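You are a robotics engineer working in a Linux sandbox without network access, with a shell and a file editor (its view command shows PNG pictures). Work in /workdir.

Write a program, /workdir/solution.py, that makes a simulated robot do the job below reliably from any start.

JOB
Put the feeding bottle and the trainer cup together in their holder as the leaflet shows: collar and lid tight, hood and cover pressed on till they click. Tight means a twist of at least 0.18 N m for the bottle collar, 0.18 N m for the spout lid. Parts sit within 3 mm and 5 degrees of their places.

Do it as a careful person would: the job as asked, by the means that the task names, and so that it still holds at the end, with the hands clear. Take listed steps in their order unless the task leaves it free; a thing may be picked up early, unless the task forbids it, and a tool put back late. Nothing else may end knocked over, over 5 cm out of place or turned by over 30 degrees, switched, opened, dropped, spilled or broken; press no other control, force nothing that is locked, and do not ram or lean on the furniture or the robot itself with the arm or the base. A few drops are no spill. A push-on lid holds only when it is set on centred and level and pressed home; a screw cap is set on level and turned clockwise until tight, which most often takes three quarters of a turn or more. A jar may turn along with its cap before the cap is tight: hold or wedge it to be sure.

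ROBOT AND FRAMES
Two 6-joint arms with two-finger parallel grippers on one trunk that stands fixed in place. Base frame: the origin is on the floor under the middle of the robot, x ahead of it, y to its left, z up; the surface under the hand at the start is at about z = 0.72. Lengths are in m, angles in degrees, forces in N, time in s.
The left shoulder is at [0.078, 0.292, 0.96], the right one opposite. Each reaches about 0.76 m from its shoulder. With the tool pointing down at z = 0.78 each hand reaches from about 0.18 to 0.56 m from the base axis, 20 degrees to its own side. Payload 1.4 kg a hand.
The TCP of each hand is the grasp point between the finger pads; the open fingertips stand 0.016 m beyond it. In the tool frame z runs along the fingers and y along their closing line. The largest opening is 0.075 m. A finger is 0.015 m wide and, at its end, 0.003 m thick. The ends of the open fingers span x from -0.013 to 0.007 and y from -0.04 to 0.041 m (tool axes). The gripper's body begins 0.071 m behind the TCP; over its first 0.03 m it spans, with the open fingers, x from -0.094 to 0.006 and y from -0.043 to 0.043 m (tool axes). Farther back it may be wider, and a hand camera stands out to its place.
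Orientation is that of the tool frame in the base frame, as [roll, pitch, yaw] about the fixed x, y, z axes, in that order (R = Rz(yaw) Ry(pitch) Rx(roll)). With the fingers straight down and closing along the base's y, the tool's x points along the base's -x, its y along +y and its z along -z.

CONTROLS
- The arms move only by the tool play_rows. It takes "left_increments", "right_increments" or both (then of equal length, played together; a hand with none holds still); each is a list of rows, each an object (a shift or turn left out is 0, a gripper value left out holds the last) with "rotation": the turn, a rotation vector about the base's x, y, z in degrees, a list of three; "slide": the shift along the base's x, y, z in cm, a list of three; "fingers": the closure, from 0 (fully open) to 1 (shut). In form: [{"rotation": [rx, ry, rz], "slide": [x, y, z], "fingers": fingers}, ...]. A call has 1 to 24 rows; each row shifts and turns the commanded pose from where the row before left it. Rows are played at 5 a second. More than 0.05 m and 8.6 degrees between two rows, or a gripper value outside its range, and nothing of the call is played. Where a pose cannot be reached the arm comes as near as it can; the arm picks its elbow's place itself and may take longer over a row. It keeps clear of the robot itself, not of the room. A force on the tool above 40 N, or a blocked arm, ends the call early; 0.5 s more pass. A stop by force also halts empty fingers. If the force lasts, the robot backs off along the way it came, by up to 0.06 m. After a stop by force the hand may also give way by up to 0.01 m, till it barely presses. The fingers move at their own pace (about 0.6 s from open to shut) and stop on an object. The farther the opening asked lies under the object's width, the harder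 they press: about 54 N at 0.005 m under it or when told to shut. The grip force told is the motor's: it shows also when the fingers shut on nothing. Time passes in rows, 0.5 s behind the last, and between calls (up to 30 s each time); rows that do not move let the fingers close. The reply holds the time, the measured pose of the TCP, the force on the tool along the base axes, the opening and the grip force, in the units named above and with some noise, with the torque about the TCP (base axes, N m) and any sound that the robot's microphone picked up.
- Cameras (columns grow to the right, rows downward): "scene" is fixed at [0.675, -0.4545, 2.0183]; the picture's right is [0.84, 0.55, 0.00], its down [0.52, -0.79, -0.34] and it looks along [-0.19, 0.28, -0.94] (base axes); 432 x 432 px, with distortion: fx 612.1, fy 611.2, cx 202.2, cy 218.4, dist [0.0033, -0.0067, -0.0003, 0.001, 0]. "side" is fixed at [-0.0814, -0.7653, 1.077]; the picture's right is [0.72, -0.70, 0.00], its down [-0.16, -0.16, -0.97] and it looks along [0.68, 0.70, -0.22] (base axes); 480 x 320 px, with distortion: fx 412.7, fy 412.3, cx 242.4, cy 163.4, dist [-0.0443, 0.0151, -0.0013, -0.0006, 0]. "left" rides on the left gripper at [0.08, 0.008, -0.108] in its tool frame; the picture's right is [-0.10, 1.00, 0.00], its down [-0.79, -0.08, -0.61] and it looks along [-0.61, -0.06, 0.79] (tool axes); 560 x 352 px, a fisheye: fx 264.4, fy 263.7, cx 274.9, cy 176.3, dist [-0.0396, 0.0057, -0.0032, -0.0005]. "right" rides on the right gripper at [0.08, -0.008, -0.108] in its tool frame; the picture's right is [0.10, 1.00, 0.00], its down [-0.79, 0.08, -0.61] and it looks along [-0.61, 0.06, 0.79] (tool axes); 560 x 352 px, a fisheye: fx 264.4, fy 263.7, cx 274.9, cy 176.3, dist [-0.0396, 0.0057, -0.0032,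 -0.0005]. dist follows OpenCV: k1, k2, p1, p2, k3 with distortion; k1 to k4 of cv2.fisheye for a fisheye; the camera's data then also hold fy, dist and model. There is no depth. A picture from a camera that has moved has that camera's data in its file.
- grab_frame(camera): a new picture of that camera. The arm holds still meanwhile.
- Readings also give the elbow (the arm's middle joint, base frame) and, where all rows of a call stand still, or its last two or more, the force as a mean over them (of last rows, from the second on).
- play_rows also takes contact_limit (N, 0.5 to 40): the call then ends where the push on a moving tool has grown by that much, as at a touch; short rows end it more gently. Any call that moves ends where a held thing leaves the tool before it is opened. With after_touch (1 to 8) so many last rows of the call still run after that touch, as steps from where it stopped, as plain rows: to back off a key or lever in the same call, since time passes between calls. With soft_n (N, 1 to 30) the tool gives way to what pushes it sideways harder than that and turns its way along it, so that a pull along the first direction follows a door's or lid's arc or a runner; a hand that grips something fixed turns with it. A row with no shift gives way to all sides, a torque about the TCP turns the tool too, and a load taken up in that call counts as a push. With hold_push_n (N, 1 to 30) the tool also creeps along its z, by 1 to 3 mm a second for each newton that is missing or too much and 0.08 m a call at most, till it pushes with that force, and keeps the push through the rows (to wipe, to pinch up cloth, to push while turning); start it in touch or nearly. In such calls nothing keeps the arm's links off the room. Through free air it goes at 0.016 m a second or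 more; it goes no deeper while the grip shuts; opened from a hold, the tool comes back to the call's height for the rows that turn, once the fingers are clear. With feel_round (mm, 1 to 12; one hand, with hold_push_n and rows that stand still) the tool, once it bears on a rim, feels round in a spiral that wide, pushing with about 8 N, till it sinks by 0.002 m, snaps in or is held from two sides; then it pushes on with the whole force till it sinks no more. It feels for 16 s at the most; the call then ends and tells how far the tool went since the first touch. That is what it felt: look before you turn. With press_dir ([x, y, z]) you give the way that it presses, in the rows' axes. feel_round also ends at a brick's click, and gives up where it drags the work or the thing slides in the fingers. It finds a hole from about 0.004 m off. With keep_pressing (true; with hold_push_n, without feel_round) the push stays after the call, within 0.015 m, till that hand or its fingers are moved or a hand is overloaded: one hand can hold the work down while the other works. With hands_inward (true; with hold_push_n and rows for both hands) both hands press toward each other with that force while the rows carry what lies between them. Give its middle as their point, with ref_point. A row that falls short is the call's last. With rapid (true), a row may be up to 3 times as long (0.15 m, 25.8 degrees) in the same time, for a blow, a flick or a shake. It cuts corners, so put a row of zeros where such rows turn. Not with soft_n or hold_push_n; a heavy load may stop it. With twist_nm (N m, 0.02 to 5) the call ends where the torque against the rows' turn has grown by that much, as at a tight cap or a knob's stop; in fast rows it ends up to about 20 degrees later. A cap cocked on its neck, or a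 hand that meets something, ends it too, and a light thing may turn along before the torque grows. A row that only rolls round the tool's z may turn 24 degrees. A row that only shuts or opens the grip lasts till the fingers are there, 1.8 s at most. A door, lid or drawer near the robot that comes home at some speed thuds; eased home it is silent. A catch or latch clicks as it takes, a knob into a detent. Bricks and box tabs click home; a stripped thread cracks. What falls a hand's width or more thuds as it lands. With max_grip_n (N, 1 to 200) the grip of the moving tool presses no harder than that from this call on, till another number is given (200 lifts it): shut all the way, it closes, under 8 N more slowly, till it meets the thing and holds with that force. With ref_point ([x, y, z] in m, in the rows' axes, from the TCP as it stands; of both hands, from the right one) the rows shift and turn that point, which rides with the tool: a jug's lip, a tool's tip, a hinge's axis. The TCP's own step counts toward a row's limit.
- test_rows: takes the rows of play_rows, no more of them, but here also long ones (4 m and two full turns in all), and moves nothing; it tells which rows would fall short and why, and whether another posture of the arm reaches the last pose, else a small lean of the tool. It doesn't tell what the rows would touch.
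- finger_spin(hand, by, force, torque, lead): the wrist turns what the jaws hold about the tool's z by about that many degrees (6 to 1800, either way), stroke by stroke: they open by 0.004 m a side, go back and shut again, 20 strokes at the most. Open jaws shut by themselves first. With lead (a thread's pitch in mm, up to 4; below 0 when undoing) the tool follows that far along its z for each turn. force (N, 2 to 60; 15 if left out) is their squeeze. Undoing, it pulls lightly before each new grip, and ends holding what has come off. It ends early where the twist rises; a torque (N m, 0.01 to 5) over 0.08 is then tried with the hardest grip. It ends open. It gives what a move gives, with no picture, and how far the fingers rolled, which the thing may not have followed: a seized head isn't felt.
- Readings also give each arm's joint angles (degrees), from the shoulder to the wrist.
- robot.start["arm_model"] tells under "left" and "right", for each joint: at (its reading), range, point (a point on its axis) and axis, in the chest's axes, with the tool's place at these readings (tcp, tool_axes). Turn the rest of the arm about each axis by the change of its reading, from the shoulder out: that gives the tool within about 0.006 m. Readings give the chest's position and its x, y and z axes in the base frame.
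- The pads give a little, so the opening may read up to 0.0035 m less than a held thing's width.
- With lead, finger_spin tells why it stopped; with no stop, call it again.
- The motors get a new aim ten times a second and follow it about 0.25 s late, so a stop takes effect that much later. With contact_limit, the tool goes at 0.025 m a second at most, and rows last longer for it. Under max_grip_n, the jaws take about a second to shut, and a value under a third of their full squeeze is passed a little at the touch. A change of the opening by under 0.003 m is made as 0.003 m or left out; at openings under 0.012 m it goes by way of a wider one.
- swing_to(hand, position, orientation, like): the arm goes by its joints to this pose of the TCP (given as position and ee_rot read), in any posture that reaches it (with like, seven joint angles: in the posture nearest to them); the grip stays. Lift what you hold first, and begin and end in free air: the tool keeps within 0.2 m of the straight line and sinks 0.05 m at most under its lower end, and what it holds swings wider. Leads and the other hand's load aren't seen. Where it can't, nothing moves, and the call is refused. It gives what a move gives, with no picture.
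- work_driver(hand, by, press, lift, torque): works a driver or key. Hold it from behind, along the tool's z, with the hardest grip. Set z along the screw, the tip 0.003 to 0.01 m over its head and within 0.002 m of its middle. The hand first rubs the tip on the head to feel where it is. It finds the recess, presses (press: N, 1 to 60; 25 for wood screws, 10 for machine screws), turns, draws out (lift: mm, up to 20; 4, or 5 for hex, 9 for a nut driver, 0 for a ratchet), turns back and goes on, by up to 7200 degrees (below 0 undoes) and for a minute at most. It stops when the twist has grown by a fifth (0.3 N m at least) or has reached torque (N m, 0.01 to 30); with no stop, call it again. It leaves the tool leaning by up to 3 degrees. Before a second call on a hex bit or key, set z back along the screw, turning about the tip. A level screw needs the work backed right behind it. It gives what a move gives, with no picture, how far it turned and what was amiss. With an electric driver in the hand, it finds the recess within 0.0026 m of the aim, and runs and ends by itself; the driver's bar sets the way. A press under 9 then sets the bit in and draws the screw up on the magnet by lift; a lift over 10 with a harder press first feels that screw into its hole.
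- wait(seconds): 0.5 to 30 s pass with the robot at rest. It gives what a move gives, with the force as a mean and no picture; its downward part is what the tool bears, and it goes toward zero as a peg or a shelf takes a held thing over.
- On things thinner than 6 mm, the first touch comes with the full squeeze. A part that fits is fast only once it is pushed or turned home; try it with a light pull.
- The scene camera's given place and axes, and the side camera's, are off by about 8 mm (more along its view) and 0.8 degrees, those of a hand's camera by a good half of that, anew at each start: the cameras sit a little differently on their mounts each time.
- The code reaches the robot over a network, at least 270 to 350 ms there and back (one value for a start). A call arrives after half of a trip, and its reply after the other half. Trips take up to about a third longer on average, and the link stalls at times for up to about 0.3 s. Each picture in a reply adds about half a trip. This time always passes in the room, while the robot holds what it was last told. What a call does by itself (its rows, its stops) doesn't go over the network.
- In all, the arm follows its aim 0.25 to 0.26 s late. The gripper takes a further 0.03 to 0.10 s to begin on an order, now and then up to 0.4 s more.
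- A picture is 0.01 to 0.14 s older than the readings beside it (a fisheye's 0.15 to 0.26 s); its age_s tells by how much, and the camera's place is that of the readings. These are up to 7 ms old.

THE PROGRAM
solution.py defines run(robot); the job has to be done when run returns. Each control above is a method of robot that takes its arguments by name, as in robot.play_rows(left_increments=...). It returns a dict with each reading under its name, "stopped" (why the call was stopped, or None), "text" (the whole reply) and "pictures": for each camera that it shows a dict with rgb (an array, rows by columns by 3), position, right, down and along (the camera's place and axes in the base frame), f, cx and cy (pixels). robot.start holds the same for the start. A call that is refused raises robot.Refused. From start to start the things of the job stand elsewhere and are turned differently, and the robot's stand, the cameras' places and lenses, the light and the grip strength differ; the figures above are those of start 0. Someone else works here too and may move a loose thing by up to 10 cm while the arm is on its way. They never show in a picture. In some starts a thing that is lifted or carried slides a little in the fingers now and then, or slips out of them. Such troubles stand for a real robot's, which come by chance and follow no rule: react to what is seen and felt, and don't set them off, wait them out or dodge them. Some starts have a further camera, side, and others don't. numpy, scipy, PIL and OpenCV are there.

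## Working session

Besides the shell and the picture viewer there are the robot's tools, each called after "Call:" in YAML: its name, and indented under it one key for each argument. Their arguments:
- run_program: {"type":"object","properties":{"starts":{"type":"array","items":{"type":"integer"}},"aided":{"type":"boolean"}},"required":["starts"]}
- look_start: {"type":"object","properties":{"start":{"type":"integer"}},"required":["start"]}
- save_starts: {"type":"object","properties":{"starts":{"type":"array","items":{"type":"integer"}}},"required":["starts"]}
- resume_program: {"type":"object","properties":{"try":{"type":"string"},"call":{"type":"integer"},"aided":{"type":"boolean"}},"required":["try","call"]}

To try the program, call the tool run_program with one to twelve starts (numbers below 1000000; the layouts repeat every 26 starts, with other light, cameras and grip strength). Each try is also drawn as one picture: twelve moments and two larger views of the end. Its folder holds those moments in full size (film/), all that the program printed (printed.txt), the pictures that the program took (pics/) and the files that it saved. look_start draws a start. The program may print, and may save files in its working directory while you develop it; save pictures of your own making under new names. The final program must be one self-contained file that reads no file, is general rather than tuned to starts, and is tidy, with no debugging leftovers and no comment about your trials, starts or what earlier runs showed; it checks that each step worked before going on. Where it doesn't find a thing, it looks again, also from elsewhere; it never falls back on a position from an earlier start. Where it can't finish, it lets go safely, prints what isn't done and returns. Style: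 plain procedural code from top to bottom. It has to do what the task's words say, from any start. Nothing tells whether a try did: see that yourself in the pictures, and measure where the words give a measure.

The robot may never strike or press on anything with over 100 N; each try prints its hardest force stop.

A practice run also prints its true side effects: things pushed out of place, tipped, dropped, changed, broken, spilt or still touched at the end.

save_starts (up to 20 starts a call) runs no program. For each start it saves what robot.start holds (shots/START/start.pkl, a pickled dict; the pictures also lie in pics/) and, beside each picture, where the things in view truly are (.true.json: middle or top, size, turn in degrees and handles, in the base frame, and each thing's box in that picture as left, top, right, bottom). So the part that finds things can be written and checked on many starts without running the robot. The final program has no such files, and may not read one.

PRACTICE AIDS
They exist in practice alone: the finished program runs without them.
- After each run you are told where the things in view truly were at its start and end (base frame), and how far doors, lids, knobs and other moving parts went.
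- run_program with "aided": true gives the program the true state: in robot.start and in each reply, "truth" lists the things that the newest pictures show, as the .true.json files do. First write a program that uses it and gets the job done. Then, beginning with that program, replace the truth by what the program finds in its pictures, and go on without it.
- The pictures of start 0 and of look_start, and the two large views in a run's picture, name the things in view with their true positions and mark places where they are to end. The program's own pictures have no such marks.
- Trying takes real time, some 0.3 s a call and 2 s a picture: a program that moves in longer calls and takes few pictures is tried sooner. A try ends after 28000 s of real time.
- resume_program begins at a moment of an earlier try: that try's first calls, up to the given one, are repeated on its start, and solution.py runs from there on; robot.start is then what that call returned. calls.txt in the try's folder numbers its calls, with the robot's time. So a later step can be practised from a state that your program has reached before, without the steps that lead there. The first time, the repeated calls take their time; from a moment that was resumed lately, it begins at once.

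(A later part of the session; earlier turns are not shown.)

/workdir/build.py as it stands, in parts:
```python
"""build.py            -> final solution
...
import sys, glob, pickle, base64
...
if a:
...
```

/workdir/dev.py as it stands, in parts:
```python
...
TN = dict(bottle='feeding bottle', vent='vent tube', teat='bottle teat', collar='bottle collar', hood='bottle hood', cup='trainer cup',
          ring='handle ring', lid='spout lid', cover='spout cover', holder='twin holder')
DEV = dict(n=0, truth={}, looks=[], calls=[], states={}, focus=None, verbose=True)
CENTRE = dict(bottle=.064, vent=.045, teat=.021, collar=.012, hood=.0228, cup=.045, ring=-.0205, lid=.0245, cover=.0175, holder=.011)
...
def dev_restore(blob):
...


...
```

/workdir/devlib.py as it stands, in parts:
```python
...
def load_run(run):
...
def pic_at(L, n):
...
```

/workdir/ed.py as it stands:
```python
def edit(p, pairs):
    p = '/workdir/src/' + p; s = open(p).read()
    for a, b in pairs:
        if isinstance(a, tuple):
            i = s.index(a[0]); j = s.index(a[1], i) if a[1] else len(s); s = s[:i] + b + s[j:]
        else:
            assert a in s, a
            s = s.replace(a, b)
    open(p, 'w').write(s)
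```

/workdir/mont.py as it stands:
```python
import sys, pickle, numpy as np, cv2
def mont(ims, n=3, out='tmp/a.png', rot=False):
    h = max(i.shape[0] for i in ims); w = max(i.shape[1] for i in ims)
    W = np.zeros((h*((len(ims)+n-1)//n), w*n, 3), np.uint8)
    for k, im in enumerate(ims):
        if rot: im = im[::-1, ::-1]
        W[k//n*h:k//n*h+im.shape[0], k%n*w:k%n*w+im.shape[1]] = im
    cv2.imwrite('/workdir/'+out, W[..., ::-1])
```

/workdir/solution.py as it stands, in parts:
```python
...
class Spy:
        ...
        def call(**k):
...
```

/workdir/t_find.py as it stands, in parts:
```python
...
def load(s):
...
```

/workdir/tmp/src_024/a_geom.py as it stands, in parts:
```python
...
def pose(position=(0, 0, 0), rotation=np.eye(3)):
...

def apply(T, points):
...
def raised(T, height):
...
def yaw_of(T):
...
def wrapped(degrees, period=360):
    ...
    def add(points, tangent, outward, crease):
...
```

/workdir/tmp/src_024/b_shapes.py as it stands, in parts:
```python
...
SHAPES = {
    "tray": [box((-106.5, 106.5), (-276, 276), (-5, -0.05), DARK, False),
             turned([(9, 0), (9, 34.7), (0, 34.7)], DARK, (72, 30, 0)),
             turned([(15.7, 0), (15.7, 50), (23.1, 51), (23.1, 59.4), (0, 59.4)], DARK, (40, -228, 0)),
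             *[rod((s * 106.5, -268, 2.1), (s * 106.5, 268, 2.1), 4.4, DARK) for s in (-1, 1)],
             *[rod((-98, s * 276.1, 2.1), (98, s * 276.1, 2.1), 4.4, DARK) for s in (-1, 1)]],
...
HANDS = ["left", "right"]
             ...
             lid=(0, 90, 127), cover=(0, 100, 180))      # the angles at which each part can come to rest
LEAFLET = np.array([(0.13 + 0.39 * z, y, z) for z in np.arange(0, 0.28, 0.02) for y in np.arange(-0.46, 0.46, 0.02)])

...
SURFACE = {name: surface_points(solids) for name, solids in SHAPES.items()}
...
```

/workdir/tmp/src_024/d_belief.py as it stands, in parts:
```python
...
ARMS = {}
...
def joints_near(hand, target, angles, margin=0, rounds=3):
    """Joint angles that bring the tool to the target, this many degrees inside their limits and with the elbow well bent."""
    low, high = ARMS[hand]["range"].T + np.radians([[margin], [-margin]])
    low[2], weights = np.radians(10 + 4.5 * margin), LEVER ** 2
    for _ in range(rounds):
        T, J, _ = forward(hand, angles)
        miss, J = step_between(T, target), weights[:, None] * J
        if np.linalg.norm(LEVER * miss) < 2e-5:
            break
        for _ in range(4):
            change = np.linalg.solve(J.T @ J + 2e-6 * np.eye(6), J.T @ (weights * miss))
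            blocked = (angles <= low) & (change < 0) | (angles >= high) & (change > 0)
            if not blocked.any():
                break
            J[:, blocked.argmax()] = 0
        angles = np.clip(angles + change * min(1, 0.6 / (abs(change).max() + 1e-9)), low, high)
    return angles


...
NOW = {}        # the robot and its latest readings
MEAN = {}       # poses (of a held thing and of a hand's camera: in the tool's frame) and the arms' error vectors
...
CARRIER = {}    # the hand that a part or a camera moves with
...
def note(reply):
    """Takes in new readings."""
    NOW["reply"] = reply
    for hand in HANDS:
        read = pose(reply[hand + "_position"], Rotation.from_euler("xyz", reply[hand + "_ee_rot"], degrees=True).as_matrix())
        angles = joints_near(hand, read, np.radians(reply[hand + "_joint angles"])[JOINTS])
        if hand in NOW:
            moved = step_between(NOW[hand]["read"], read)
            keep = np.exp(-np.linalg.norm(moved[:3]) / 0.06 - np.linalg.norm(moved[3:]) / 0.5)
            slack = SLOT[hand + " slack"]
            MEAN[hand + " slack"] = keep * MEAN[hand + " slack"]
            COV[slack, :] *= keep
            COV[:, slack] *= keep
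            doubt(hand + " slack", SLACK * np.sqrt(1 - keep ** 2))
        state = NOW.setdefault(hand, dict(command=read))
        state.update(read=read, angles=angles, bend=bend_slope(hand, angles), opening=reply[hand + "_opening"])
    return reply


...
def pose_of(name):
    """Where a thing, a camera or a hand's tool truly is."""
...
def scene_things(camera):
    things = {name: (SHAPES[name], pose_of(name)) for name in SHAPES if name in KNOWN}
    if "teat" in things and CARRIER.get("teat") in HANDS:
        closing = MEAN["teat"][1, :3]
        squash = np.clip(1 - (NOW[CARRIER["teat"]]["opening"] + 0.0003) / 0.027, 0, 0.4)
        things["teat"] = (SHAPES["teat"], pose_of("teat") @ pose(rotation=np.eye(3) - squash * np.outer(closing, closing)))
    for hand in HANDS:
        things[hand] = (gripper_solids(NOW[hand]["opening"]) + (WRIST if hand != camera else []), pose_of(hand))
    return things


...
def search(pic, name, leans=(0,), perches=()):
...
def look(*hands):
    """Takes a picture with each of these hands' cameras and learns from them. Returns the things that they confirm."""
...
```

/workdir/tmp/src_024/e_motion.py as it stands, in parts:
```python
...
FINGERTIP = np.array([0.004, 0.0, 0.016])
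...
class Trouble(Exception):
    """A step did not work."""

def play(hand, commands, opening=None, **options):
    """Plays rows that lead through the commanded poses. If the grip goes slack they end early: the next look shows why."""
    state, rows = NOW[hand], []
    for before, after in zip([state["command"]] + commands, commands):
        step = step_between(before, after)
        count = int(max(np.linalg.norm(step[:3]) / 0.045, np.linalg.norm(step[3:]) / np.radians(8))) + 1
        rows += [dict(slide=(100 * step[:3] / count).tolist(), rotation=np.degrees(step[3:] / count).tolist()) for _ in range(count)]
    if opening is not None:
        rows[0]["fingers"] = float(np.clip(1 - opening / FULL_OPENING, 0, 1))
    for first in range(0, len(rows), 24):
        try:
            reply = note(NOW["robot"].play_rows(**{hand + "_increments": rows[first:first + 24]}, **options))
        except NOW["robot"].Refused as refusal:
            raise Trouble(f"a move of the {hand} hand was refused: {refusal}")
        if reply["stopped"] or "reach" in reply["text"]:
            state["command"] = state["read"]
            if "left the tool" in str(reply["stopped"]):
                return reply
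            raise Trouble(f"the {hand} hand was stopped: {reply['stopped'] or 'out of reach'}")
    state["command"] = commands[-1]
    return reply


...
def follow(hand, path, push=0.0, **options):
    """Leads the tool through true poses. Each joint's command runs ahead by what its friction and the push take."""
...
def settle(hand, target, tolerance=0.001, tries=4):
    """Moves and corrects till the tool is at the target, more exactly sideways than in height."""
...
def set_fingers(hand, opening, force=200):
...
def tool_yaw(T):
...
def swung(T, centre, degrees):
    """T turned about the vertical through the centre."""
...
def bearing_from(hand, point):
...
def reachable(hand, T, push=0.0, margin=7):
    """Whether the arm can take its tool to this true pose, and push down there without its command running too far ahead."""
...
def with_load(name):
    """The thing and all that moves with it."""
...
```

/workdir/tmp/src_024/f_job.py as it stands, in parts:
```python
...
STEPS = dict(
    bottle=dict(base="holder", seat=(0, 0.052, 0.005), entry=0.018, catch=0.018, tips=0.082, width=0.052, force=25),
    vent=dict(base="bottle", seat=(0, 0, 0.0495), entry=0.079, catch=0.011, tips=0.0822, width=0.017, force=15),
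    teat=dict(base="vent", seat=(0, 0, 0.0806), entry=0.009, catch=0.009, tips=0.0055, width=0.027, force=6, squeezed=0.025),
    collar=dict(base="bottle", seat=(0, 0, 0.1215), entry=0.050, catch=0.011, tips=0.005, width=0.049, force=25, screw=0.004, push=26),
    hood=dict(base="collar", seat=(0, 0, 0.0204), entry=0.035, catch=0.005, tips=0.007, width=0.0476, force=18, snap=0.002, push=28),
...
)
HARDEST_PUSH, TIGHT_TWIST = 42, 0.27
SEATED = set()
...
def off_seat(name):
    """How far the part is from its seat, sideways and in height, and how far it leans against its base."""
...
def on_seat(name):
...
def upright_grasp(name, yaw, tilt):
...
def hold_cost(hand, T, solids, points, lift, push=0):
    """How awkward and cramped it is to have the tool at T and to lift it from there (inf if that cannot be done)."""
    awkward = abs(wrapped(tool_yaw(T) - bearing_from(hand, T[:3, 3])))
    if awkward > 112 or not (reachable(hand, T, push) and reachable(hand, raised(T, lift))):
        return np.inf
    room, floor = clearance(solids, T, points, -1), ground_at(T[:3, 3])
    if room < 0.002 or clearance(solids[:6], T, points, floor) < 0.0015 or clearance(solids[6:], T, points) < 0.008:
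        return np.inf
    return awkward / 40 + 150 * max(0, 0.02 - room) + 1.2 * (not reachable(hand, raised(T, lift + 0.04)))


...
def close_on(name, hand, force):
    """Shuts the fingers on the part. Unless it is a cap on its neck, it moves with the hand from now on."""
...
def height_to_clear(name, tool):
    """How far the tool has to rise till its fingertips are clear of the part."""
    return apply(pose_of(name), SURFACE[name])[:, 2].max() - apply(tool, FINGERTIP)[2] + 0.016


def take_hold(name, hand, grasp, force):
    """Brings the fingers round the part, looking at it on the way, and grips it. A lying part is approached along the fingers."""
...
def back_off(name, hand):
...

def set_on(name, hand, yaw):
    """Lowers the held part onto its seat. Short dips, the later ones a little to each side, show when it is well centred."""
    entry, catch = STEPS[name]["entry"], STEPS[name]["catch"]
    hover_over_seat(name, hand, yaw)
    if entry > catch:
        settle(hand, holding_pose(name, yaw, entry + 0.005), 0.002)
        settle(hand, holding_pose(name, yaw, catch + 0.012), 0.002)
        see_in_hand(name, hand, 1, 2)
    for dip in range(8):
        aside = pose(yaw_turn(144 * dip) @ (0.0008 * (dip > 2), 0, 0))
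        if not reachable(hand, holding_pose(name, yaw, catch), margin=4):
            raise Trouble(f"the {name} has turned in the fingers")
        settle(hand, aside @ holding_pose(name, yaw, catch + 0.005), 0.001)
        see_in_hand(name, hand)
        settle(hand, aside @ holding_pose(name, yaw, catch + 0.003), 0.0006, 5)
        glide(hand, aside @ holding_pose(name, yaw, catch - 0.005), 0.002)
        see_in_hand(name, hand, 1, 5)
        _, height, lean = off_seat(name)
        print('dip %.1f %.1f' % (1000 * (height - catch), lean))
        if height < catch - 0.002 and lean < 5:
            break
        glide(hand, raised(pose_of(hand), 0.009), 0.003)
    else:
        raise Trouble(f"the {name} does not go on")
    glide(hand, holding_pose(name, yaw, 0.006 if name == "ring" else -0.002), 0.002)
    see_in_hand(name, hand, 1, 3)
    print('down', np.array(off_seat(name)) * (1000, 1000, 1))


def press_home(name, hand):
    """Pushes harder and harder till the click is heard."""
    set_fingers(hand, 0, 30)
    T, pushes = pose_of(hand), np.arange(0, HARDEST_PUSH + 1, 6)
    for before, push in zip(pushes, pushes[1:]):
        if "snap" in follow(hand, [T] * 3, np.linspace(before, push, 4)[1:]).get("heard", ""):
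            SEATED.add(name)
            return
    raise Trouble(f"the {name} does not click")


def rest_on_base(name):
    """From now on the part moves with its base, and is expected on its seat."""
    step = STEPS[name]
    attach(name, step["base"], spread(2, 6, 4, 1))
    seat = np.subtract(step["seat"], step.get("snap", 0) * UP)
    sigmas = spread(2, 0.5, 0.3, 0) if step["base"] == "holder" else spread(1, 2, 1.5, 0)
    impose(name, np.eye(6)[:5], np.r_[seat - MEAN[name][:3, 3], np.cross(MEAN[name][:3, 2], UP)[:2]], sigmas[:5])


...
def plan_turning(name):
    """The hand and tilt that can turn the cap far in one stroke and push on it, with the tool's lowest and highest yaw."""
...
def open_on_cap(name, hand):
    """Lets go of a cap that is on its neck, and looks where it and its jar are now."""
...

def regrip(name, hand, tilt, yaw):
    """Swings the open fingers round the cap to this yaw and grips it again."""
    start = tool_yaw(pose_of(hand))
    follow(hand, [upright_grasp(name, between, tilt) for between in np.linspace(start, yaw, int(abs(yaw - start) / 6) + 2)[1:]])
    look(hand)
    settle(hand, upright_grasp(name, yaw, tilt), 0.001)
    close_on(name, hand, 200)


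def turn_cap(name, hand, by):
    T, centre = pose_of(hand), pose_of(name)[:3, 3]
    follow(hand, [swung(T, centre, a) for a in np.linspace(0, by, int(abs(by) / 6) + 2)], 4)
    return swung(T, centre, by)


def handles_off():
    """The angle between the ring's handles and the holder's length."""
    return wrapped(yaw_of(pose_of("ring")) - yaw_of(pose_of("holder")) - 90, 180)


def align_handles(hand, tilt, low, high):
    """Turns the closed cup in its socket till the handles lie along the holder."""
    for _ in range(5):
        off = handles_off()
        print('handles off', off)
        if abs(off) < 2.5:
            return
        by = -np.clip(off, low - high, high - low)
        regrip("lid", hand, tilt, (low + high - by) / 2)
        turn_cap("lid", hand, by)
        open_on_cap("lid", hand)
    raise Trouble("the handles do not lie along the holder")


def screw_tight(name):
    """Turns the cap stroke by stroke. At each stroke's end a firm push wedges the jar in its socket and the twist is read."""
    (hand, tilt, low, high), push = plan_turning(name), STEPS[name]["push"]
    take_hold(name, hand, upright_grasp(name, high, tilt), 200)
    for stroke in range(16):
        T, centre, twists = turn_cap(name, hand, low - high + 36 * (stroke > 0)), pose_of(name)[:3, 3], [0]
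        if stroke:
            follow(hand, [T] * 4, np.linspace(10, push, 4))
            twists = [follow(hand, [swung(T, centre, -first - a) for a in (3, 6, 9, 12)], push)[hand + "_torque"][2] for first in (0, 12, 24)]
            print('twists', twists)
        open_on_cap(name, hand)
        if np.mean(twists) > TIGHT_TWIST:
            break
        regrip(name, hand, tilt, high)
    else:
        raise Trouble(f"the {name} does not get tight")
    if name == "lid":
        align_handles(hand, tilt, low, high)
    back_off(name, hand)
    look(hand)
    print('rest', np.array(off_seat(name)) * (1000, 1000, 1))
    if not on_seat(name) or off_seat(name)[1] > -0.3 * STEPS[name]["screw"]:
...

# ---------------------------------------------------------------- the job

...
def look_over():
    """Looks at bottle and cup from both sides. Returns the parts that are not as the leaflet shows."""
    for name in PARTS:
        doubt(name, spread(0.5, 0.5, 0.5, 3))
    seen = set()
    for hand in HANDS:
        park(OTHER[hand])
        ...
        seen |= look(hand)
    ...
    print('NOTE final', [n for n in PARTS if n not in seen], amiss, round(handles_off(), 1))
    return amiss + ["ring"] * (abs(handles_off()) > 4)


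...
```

```bash
cd /workdir; python3 - <<'E'
from devlib import *
L = load_run('024_start24')
for c in L['calls']:
    if 491 <= c['n'] <= 500 or 506<=c['n']<=516 or 545<=c['n']<=566:
        if c['name']!='play_rows' or 'right_increments' not in c['args']: continue
        r = c['reply']; print(c['n'], r['right_joint angles'], np.array(r['right_position'])*1000, r['right_ee_rot'], r['right_wrist_force'])
dev_restore(L['states'][493]); print(np.degrees(ARMS['right']['range']).T)
print([c['reply']['text'][:400] for c in L['calls'] if c['n']==495])
E
```

```text
493 [40.8, 62.9, 0.0, 25.3, 76.8, 66.3, -63.4] [450.3  76.9 909.6] [-176.2, 27.6, -71.8] [-4.0, -3.8, 0.3]
494 [41.0, 63.7, 0.0, 26.4, 77.2, 66.6, -63.5] [444.7  74.2 895.7] [-178.5, 26.4, -72.5] [5.2, 4.4, -1.4]
495 [40.7, 62.4, 0.0, 24.3, 76.6, 66.7, -63.4] [454.7  78.2 919.2] [-174.2, 27.8, -71.0] [0.7, 1.5, 0.3]
496 [40.8, 63.2, 0.0, 25.5, 77.1, 66.8, -63.3] [448.9  75.1 904.4] [-177.0, 26.9, -72.2] [4.4, 3.2, 0.5]
497 [40.9, 63.2, 0.0, 26.0, 77.0, 66.8, -63.3] [447.8  74.5 902.9] [-177.4, 26.7, -72.4] [3.9, 3.7, 0.4]
499 [40.9, 62.2, 0.0, 24.8, 76.3, 66.8, -63.3] [453.6  79.4 918.8] [-174.3, 27.9, -71.0] [-4.9, -4.3, -1.4]
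500 [40.9, 62.2, 0.0, 24.3, 76.3, 66.8, -63.3] [454.6  80.3 920.8] [-173.8, 28.0, -70.7] [-4.1, -3.4, -2.2]
506 [40.5, 60.6, 0.0, 29.1, 74.3, 66.5, -63.2] [452.5  75.4 912.4] [-175.3, 27.7, -71.7] [-5.5, -4.8, -0.8]
507 [40.6, 63.3, 0.0, 23.9, 76.4, 66.7, -63.7] [455.9  78.9 912.2] [-174.6, 27.7, -70.9] [1.3, 0.6, 1.8]
508 [40.7, 63.0, 0.0, 27.0, 76.5, 66.7, -63.5] [448.1  73.3 900. ] [-177.6, 26.6, -72.4] [5.2, 4.2, -0.1]
509 [40.7, 62.8, 0.0, 27.0, 76.3, 66.7, -63.5] [449.2  73.9 901.6] [-177.1, 26.8, -72.2] [4.2, 3.0, 0.7]
511 [40.7, 61.7, 0.0, 25.7, 76.0, 66.6, -63.2] [453.1  77.9 917.9] [-174.6, 27.9, -71.3] [-4.4, -5.4, -1.2]
512 [40.6, 62.9, 0.0, 24.8, 76.6, 66.5, -63.2] [453.2  77.2 911.6] [-175.5, 27.7, -71.8] [-3.0, -2.4, 0.0]
513 [40.7, 63.1, 0.0, 24.5, 76.4, 66.6, -63.2] [453.6  78.5 911.1] [-175.3, 27.7, -71.6] [0.2, 1.1, -0.3]
514 [40.7, 62.5, 0.0, 23.7, 75.7, 66.6, -63.3] [458.2  82.1 921.6] [-173.0, 28.5, -70.5] [-3.5, -3.4, -1.6]
515 [40.7, 66.8, 0.0, 19.2, 78.5, 66.6, -63.3] [456.8  80.5 902.5] [-175.6, 27.5, -71.7] [-6.0, -6.1, -3.6]
516 [40.7, 67.6, 0.0, 13.9, 80.4, 66.6, -63.3] [460.5  83.7 920. ] [-173.0, 28.5, -70.5] [1.4, 0.9, -1.3]
545 [40.5, 60.3, 0.0, 31.1, 72.7, 66.2, -63.9] [452.7  76.7 906.9] [-175.1, 28.0, -71.0] [-5.6, -4.9, -1.8]
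546 [40.6, 60.5, 0.0, 31.6, 73.1, 66.2, -63.9] [449.8  74.8 901.9] [-176.3, 27.6, -71.5] [-3.4, -2.8, -1.7]
548 [40.8, 62.0, 0.0, 28.0, 74.9, 66.5, -63.8] [451.2  76.9 905. ] [-175.9, 27.4, -71.3] [-0.2, -0.7, 0.6]
549 [40.6, 63.4, 0.0, 37.1, 66.0, 66.0, -63.9] [453.6  79.  852.4] [-177.8, 27.2, -72.1] [-0.3, -0.5, 0.6]
550 [40.7, 63.4, 0.0, 37.6, 65.7, 66.4, -63.9] [453.3  78.6 850.4] [-177.7, 26.9, -72.1] [-1.1, 0.5, -1.0]
552 [40.6, 61.9, 0.0, 41.5, 62.8, 66.4, -63.7] [453.1  77.1 845.9] [-177.3, 27.0, -72.1] [7.2, 5.4, -0.7]
553 [40.6, 61.9, 0.0, 41.1, 63.4, 66.1, -63.8] [452.2  76.6 847.9] [-177.7, 27.2, -72.2] [-3.1, -2.4, 0.1]
554 [40.6, 62.1, 0.0, 41.9, 62.6, 66.5, -63.6] [452.1  76.4 842.6] [-177.7, 26.8, -72.4] [-3.3, -3.0, 0.0]
556 [40.6, 62.1, 0.0, 41.9, 62.6, 66.4, -63.6] [452.1  76.5 842.8] [-177.8, 26.9, -72.5] [0.7, 1.2, 2.8]
557 [43.1, 52.4, 0.0, 61.1, 41.0, 86.9, 1.9] [448.1  78.2 843.6] [176.0, 25.5, -139.0] [4.6, 3.7, 3.0]
558 [43.2, 52.3, 0.0, 60.6, 41.8, 87.0, 1.9] [447.   77.9 845.5] [176.1, 25.2, -138.8] [-1.8, -3.1, -1.5]
559 [43.3, 52.3, 0.0, 60.6, 41.8, 87.1, 1.9] [447.   78.  845.5] [176.2, 25.2, -138.8] [-2.1, -2.7, 0.1]
561 [41.0, 60.1, 0.0, 45.0, 61.1, 66.6, -63.8] [447.9  77.1 845.9] [-177.1, 26.9, -71.6] [-4.0, -3.3, -0.4]
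563 [40.7, 61.0, 0.0, 42.9, 62.2, 66.5, -63.7] [451.5  76.4 847.3] [-177.2, 27.0, -72.0] [-2.0, -2.4, 0.6]
564 [40.7, 61.1, 0.0, 42.8, 62.2, 66.5, -63.6] [452.   76.7 847. ] [-177.2, 27.0, -72.1] [-0.7, 0.6, 0.8]
565 [40.5, 61.1, 0.0, 43.1, 62.1, 66.4, -63.7] [451.9  75.  845. ] [-177.5, 26.9, -72.3] [1.3, 0.2, 0.0]
566 [40.5, 60.9, 0.0, 44.4, 61.2, 66.0, -63.6] [450.5  74.7 842.2] [-177.8, 27.3, -72.5] [-4.1, -3.0, -0.7]
[[-148.  -88.    2.  -88.    2. -118.]
 [ 173.  118.  175.   88.  178.  118.]]
['time_s: 772.3\nleft_position: [0.3165, 0.4672, 0.955]\nleft_ee_rot: [-178.2, 19.5, 141.4]\nleft_wrist_force: [-0.5, -1.3, -1.0]\nleft_torque: [0.02, -0.01, -0.01]\nleft_opening: 0.0746\nleft_grasp_force: 0.0\nleft_joint angles: [-35.9, 6.7, 0.0, 102.0, 67.6, 70.7, -74.2]\nleft_elbow: [0.1009, 0.3299, 1.2222]\nright_position: [0.4547, 0.0782, 0.9192]\nright_ee_rot: [-174.2, 27.8, -71.0]\nright_wrist_force: [0']
```

```bash
cd /workdir; python3 - <<'E'
import pickle, glob, numpy as np
rows=[]
for f in glob.glob('runs/02[24]_*/log.pkl'):
    L=pickle.load(open(f,'rb')); C=L['calls']
    for a,b in zip(C,C[1:]):
        if b['name']=='grab_frame' and a['name']=='play_rows' and 'left_position' in b['reply']:
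            for h in ('left','right'):
                if h+'_increments' in a['args']:
                    rows.append((a['reply'][h+'_joint angles'][3], 1000*np.linalg.norm(np.subtract(a['reply'][h+'_position'], b['reply'][h+'_position']))))
R=np.array(rows)
for lo in range(10,70,3):
    s=R[(R[:,0]>=lo)&(R[:,0]<lo+3),1]
    if len(s): print(lo,len(s),np.round(np.percentile(s,[50,90,100]),1))
E
```

```text
Traceback (most recent call last):
  File "<stdin>", line 12, in <module>
IndexError: too many indices for array: array is 1-dimensional, but 2 were indexed
```

```bash
cd /workdir; python3 - <<'E'
import pickle, glob, numpy as np
rows=[]
for f in glob.glob('runs/02[24]_*/log.pkl'):
    L=pickle.load(open(f,'rb')); C=[c for c in L['calls'] if c['name']=='play_rows']
    for a,b in zip(C,C[1:]):
        for h in ('left','right'):
            if h+'_increments' in a['args'] and a['reply'][h+'_opening']>0.065 and (h+'_increments' not in b['args'] or not np.any([r['slide'] for r in b['args'][h+'_increments']]) and b['reply'][h+'_opening']>0.065):
                rows.append((a['reply'][h+'_joint angles'][3], 1000*np.linalg.norm(np.subtract(a['reply'][h+'_position'], b['reply'][h+'_position']))))
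R=np.array(rows)
for lo in range(10,70,3):
    s=R[(R[:,0]>=lo)&(R[:,0]<lo+3),1]
    if len(s): print(lo,len(s),np.round(np.percentile(s,[50,90,100]),1))
# small commands with large moves
rows=[]
for f in glob.glob('runs/02[24]_*/log.pkl'):
    L=pickle.load(open(f,'rb')); C=[c for c in L['calls'] if c['name']=='play_rows']
    for a,b in zip(C,C[1:]):
        for h in ('left','right'):
            if h+'_increments' in b['args']:
                cmd=np.sum([r['slide'] for r in b['args'][h+'_increments']],0)*10; mv=1000*np.subtract(b['reply'][h+'_position'], a['reply'][h+'_position'])
                if np.linalg.norm(cmd)<15: rows.append((a['reply'][h+'_joint angles'][3], np.linalg.norm(mv)-np.linalg.norm(cmd)))
R=np.array(rows); print()
for lo in range(10,70,3):
    s=R[(R[:,0]>=lo)&(R[:,0]<lo+3),1]
    if len(s): print(lo,len(s),np.round(np.percentile(s,[50,90,100]),1))
E
```

```text
13 1 [2.3 2.3 2.3]
16 1 [0.3 0.3 0.3]
19 1 [18.2 18.2 18.2]
22 7 [0.8 3.6 5.5]
25 5 [2.  2.5 2.8]
28 6 [1.1 4.3 4.3]
31 2 [3.3 5.5 6.1]
34 1 [0.4 0.4 0.4]
37 2 [0.5 0.7 0.7]
40 1 [0.7 0.7 0.7]
43 3 [0.5 1.2 1.4]
46 2 [0.2 0.3 0.4]
49 3 [0.2 1.2 1.5]
52 3 [0.7 1.2 1.3]
55 6 [0.3 0.6 0.7]
58 11 [0.2 0.9 1.4]
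61 11 [0.8 1.2 1.6]
64 13 [0.3 1.1 1.4]
67 19 [0.9 1.5 2.3]

13 1 [-4. -4. -4.]
16 8 [ 2.3 13.9 29. ]
19 14 [ 3.2 16.3 18.2]
22 22 [ 2.7  9.3 12.5]
25 20 [ 2.4 17.  22.1]
28 16 [0.8 4.3 7.8]
31 3 [1.3 5.1 6.1]
34 7 [1.  5.7 7.9]
37 16 [-0.8  4.7  7.2]
40 48 [-0.   2.8  8.6]
43 80 [0.2 2.1 5.7]
46 59 [0.1 1.7 9.4]
49 72 [-0.3  2.6 10.5]
52 63 [-0.1  1.7 10.8]
55 118 [ 0.2  2.4 11.6]
58 141 [ 0.2  3.7 17.8]
61 160 [-0.7  1.7 14.2]
64 245 [-0.5  2.2 12.1]
67 325 [-0.4  2.  12.7]
```

```bash
cd /workdir; cat > /tmp/e1.py <<'E'
from ed import edit
edit('b_shapes.py', [
("LEAFLET = ", "SOFT = dict(teat=0.0267, hood=0.0463, cover=0.0533)      # the opening of the fingers under which these parts are squashed\nLEAFLET = "),
])
edit('d_belief.py', [
("np.radians(10 + 4.5 * margin)", "np.radians(10 + 12 * np.sqrt(margin))"),
(('    if "teat" in things and CARRIER.get("teat") in HANDS:', '    for hand in HANDS:\n        things[hand]'), '''    for name in SOFT:
        if name in things and CARRIER.get(name) in HANDS:
            closing, squash = MEAN[name][1, :3], np.clip(1 - NOW[CARRIER[name]]["opening"] / SOFT[name], 0, 0.4)
            things[name] = (SHAPES[name], pose_of(name) @ pose(rotation=np.eye(3) - squash * np.outer(closing, closing)))
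'''),
('''    NOW["reply"] = reply
''', '''    NOW["reply"] = reply
    NOW["clicked"] = NOW.get("clicked") or "snap" in reply.get("heard", "")
'''),
])
edit('e_motion.py', [
("def play(hand, commands, opening=None, **options):", "def play(hand, commands, opening=None, pressing=False, **options):"),
('''If the grip goes slack they end early: the next look shows why."""''', '''They may end early while pressing, or where the grip goes slack."""'''),
('''if "left the tool" in str(reply["stopped"]):''', '''if pressing or "left the tool" in str(reply["stopped"]):'''),
])
edit('f_job.py', [
('''    if awkward > 112 or not (reachable(hand, T, push) and reachable(hand, raised(T, lift))):
        return np.inf
''', '''    if awkward > 112 or not (reachable(hand, T, 0.8 * push, 4) and reachable(hand, raised(T, lift), 0, 4)):
        return np.inf
'''),
('''    return awkward / 40 + 150 * max(0, 0.02 - room) + 1.2 * (not reachable(hand, raised(T, lift + 0.04)))
''', '''    stretched = not (reachable(hand, T, push) and reachable(hand, raised(T, lift)))
    return awkward / 40 + 150 * max(0, 0.02 - room) + 6 * stretched + 1.2 * (not reachable(hand, raised(T, lift + 0.04)))
'''),
(("def press_home(", "def rest_on_base("), '''def press_home(name, hand):
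    """Pushes harder and harder till the click is heard."""
    set_fingers(hand, 0, 30)
    T = pose_of(hand)
    for push in PUSHES:
        if not NOW["clicked"]:
            follow(hand, [T] * 3, np.linspace(push - 4, push, 3), pressing=True)
    if not NOW["clicked"]:
        raise Trouble(f"the {name} does not click")
    SEATED.add(name)


'''),
("HARDEST_PUSH, TIGHT_TWIST = 42, 0.27", "PUSHES = (6, 12, 18, 24, 30, 36, 42, 42)\nTIGHT_TWIST = 0.27"),
('''    set_on(name, hand, yaw)
    if "snap"''', '''    NOW["clicked"] = False
    set_on(name, hand, yaw)
    if "snap"'''),
(("def regrip(", "def turn_cap("), '''def swing_round(name, hand, tilt, yaw):
    """Swings the open fingers round the cap to this yaw."""
    start = tool_yaw(pose_of(hand))
    follow(hand, [upright_grasp(name, between, tilt) for between in np.linspace(start, yaw, int(abs(yaw - start) / 6) + 2)[1:]])


def regrip(name, hand, tilt, yaw):
    swing_round(name, hand, tilt, yaw)
    look(hand)
    settle(hand, upright_grasp(name, yaw, tilt), 0.001)
    close_on(name, hand, 200)


'''),
(("def handles_off(", "# ---------------------------------------------------------------- the job"), '''def handles_off():
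    """The angle between the ring's handles and the holder's length."""
    return wrapped(yaw_of(pose_of("ring")) - yaw_of(pose_of("holder")) - 90, 180)


def align_handles(hand, tilt, low, high):
    """Turns the closed cup in its socket till the handles lie along the holder."""
    for _ in range(6):
        print('handles off', handles_off())
        if abs(handles_off()) < 2:
            return
        by = -np.clip(handles_off(), low - high, high - low)
        regrip("lid", hand, tilt, (low + high - by) / 2)
        turn_cap("lid", hand, by)
        open_on_cap("lid", hand)
    raise Trouble("the handles do not lie along the holder")


def screw_tight(name):
    """Turns the cap stroke by stroke. At each stroke's end a firm push wedges the jar in its socket and the twist is read."""
    (hand, tilt, low, high), push = plan_turning(name), STEPS[name]["push"]
    easy = np.clip(bearing_from(hand, pose_of(name)[:3, 3]) + 20, low + 20, high)
    take_hold(name, hand, upright_grasp(name, easy, tilt), 200)
    turn_cap(name, hand, low - easy)
    open_on_cap(name, hand)
    for _ in range(18):
        regrip(name, hand, tilt, high)
        T, centre = turn_cap(name, hand, low - high + 36), pose_of(name)[:3, 3]
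        follow(hand, [T] * 4, np.linspace(10, push, 4))
        twists = [follow(hand, [swung(T, centre, -first - a) for a in (3, 6, 9, 12)], push)[hand + "_torque"][2] for first in (0, 12, 24)]
        print('twists', twists)
        open_on_cap(name, hand)
        if np.mean(twists) > TIGHT_TWIST:
            break
    else:
        raise Trouble(f"the {name} does not get tight")
    if name == "lid":
        align_handles(hand, tilt, low, high)
    swing_round(name, hand, tilt, easy)
    back_off(name, hand)
    look(hand)
    print('rest', np.array(off_seat(name)) * (1000, 1000, 1))
    if not on_seat(name) or off_seat(name)[1] > -0.3 * STEPS[name]["screw"]:
        raise Trouble(f"the {name} has not gone down its thread")


'''),
('''    return amiss + ["ring"] * (abs(handles_off()) > 4)
''', '''    return amiss or (["ring"] if abs(handles_off()) > 3.2 else [])
'''),
])
E
python3 /tmp/e1.py; grep -n "height_to_clear" src/f_job.py; cat t18.py
```

```text
220:def height_to_clear(name, tool):
229:    above = (height_to_clear(name, grasp) + 0.004) / back[2]
248:    glide(hand, raised(pose_of(hand), height_to_clear(name, pose_of(hand))), 0.01)
# plans for every part from the true layout
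from devlib import *
import io, contextlib
class R: pass
def setup(start):
    r = R(); r.start = pickle.load(open(f'shots/{start}/start.pkl', 'rb')); start_belief(r); SEATED.clear()
    T = {t['name']: t for c in ('left', 'right', 'scene') for t in json.load(open(f'shots/{start}/pics/000_{c}.true.json'))['things']}
    OFF = dict(collar=(-20,228), teat=(-20,145), lid=(-20,-148), cover=(-38,-235), hood=(82,232), bottle=(82,148), vent=(102,30), cup=(86,-135), ring=(70,-228))
    k = next(n for n in PARTS if TN[n] in T and n != 'ring'); H = np.r_[np.array(T[TN[k]]['centre'][:2]) - np.array(OFF[k])/1000, TRAY_TOP]
    MEAN['holder'] = pose(H); MEAN['tray'] = pose(H - HOLDER_ON_TRAY); KNOWN.update(SHAPES)
    for n in PARTS:
        t = T.get(TN[n]); c = np.array(t['centre']) - CENTRE[n]*UP if t else H + np.r_[OFF[n], 55*(n == 'ring')]/1000
        MEAN[n] = pose(c, yaw_turn(t['yaw'] if t else 0))
    for h in HANDS:
        NOW[h]['read'] = tool_pose(np.array([0.33, H[1] + 0.35 * SIDE[h], 0.94]), -42 * SIDE[h], 22)
    return H
def seat(n):
    MEAN[n] = seat_of(n, 90); attach(n, STEPS[n]['base'], np.zeros(6)); SEATED.add(n)
if __name__ == '__main__':
  for start in map(int, sys.argv[1:]):
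    H = setup(start); out = []
    for n in PARTS:
        buf = io.StringIO()
        try:
            with contextlib.redirect_stdout(buf):
                hand, g = plan_grasp(n); c = best_seating(n, hand, inverse(pose_of(n)) @ g)
            out.append('%s %s%d/%d/%.1f' % (n[:3], hand[0], round(tilt_of(g)), round(tool_yaw(g)), c[0]))
        except Trouble as e: out.append(f'!!{e}')
        seat(n)
        if 'screw' in STEPS[n]:
            try:
                with contextlib.redirect_stdout(buf): h, t, lo, hi = plan_turning(n)
                out.append('T%s%d/%d' % (h[0], t, hi - lo))
            except Trouble as e: out.append(f'!!{e}')
    print(start, H[:2], *out, flush=True)
```

```bash
cd /workdir; cat > /tmp/e1.py <<'E'
from ed import edit
edit('f_job.py', [
("    return apply(pose_of(name), SURFACE[name])[:, 2].max() - apply(tool, FINGERTIP)[2] + 0.016", "    return max(apply(pose_of(part), SURFACE[part])[:, 2].max() for part in with_load(name)) - apply(tool, FINGERTIP)[2] + 0.016"),
])
E
python3 /tmp/e1.py; export OMP_NUM_THREADS=1 OPENBLAS_NUM_THREADS=1
cat > t23.py <<'E'
# replay the first two in-hand looks of hood and cover
from devlib import *
DEV['verbose'] = False
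for run in sys.argv[1:]:
    L = load_run(run); txt = open(f'runs/{run}/printed.txt').read()
    for name in ('hood', 'cover'):
        n0 = int(re.search(r'== #(\d+) set_on ' + name, txt)[1]) if 'set_on ' + name in txt else None
        if not n0: continue
        looks = [e for e in L['looks'] if e['n'] <= n0][-2:]; out = []
        for e in looks[:1]:
            dev_restore(L['states'][e['n'] - 1]); pic = pic_at(L, e['n'])
            for t in e['truth']: DEV['truth'][t['name']] = dict(t, n=DEV['n'])
            for give in (0, 0.001, 0.002, 0.003):
                dev_restore(L['states'][e['n'] - 1]); SOFT[name] = STEPS[name]['width'] - give
                take_picture = lambda hand: pic
                ok = name in look(e['cam'])
                T = {t['name']: t for t in e['truth']}; t = T[TN[name]]; h = DEV['truth']['twin holder']
                err = apply(pose_of(name), (0, 0, CENTRE[name])) - pose_of('holder')[:3, 3] - (np.array(t['centre']) - h['centre'] + [0, 0, .011])
                out.append(f"{give*1000:.0f}:{np.round(err*1000,1)}")
            dev_restore(L['states'][e['n'] - 2]); t0 = apply(pose_of(name), (0, 0, CENTRE[name])) - pose_of('holder')[:3, 3] - (np.array(t['centre']) - h['centre'] + [0, 0, .011])
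        print(run, name, 'before', np.round(t0*1000, 1), *out, flush=True)
E
(python3 t18.py 6 19 0 > /tmp/o1 2>&1 &); python3 t23.py 024_start25 024_start20 024_start18 024_start22 024_start12; sleep 20; cat /tmp/o1
```

```text
Traceback (most recent call last):
  File "/workdir/t23.py", line 16, in <module>
    ok = name in look(e['cam'])
                 ~~~~^^^^^^^^^^
  File "/workdir/src/d_belief.py", line 491, in look
    pics = [take_picture(hand) for hand in hands]
            ~~~~~~~~~~~~^^^^^^
  File "/workdir/src/d_belief.py", line 210, in take_picture
    return prepare(dict(NOW["robot"].grab_frame(camera=camera)["pictures"][camera], name=camera))
                        ~~~^^^^^^^^^
KeyError: 'robot'
```

```bash
cd /workdir; export OMP_NUM_THREADS=1 OPENBLAS_NUM_THREADS=1; sed -i 's/take_picture = lambda/sys.modules["devlib"].take_picture = lambda/' t23.py;  python3 t23.py 024_start25 024_start20 024_start18 024_start22 024_start12; cat /tmp/o1
```

```text
024_start25 hood before [-2.2  0.6 -0.3] 0:[-1.8  2.   0.3] 1:[-1.6  1.6 -0. ] 2:[-1.1  1.1 -0.5] 3:[-0.8  0.9 -0.7]
024_start25 cover before [ 1.7 -0.1  0.1] 0:[-0.2 -0.8  1.9] 1:[ 1.1 -0.3  0.8] 2:[ 1.8 -0.   0.3] 3:[ 2.5  0.3 -0.2]
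024_start20 hood before [ 1.4  2.5 -0.5] 0:[-0.4  2.7  0.6] 1:[ 0.2  1.9 -0.2] 2:[ 0.6  1.4 -0.6] 3:[ 1.2  0.8 -1.3]
024_start20 cover before [-1.5 -0.   0.5] 0:[-2.2  0.2  0.7] 1:[-1.6  0.7  0.2] 2:[-0.1  1.9 -0.9] 3:[ 2.2  3.8 -2.2]
 #0 fit l BAD ['bottle']
 #0 fit l BAD ['bottle']
 #0 fit l BAD ['bottle']
 #0 fit l BAD ['bottle']
024_start18 hood before [ 1.3  0.4 -0.2] 0:[1.4 1.4 0.3] 1:[1.7 1.1 0. ] 2:[ 2.1  0.6 -0.3] 3:[ 2.5  0.2 -0.7]
024_start18 cover before [-1.1  0.4  0.6] 0:[-2.8  0.1  1.8] 1:[-1.6  0.6  0.9] 2:[-1.   1.   0.4] 3:[ 0.7  1.6 -0.8]
NOTE slide hood 1 0.82 0.90 [-4.16  0.08  3.39 -0.07 -3.67  0.03]
024_start22 hood before [-0.6 -0.  -0.1] 0:[-0.9 -0.4  0.2] 1:[-0.6  0.1 -0.2] 2:[-0.1  1.  -0.9] 3:[ 1.8  3.7 -1.9]
NOTE slide cover 1 0.92 0.92 [ 3.6   0.11 -3.97  0.07  4.73  0.  ]
024_start22 cover before [-1.6 -0.7  0.6] 0:[-2.6  3.2  3. ] 1:[-1.6  2.2  1.9] 2:[-0.5  1.1  0.8] 3:[0.1 0.4 0.2]
024_start12 hood before [ 1.6  0.3 -0.2] 0:[1.5 1.1 0.3] 1:[1.8 0.7 0. ] 2:[ 2.2  0.2 -0.3] 3:[ 2.6 -0.2 -0.7]
024_start12 cover before [-3.1  1.5  0.4] 0:[-2.7 -0.3  0.7] 1:[-2.1  0.2  0.2] 2:[-1.1  0.9 -0.8] 3:[ 1.3  2.7 -1.9]
6 [0.5  0.02] bot l30/-15/0.1 ven l38/-45/0.1 tea l22/0/0.1 col l22/-60/0.1 Tl22/130 hoo l22/-60/0.1 cup r30/30/0.8 rin r22/0/1.2 lid r30/30/0.3 Tr26/115 cov r22/15/0.3
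19 [0.45 0.12] bot l22/0/0.1 ven l22/-45/0.1 tea l22/0/0.1 col l22/60/0.1 Tl22/130 hoo l22/60/0.1 cup r30/30/0.5 rin r30/15/0.4 lid r30/45/0.0 Tr26/120 cov l22/-45/0.6
```

```bash
cd /workdir; python3 build.py dev; python3 -c "import ast;ast.parse(open('solution.py').read())"
```

```text
(no output)
```

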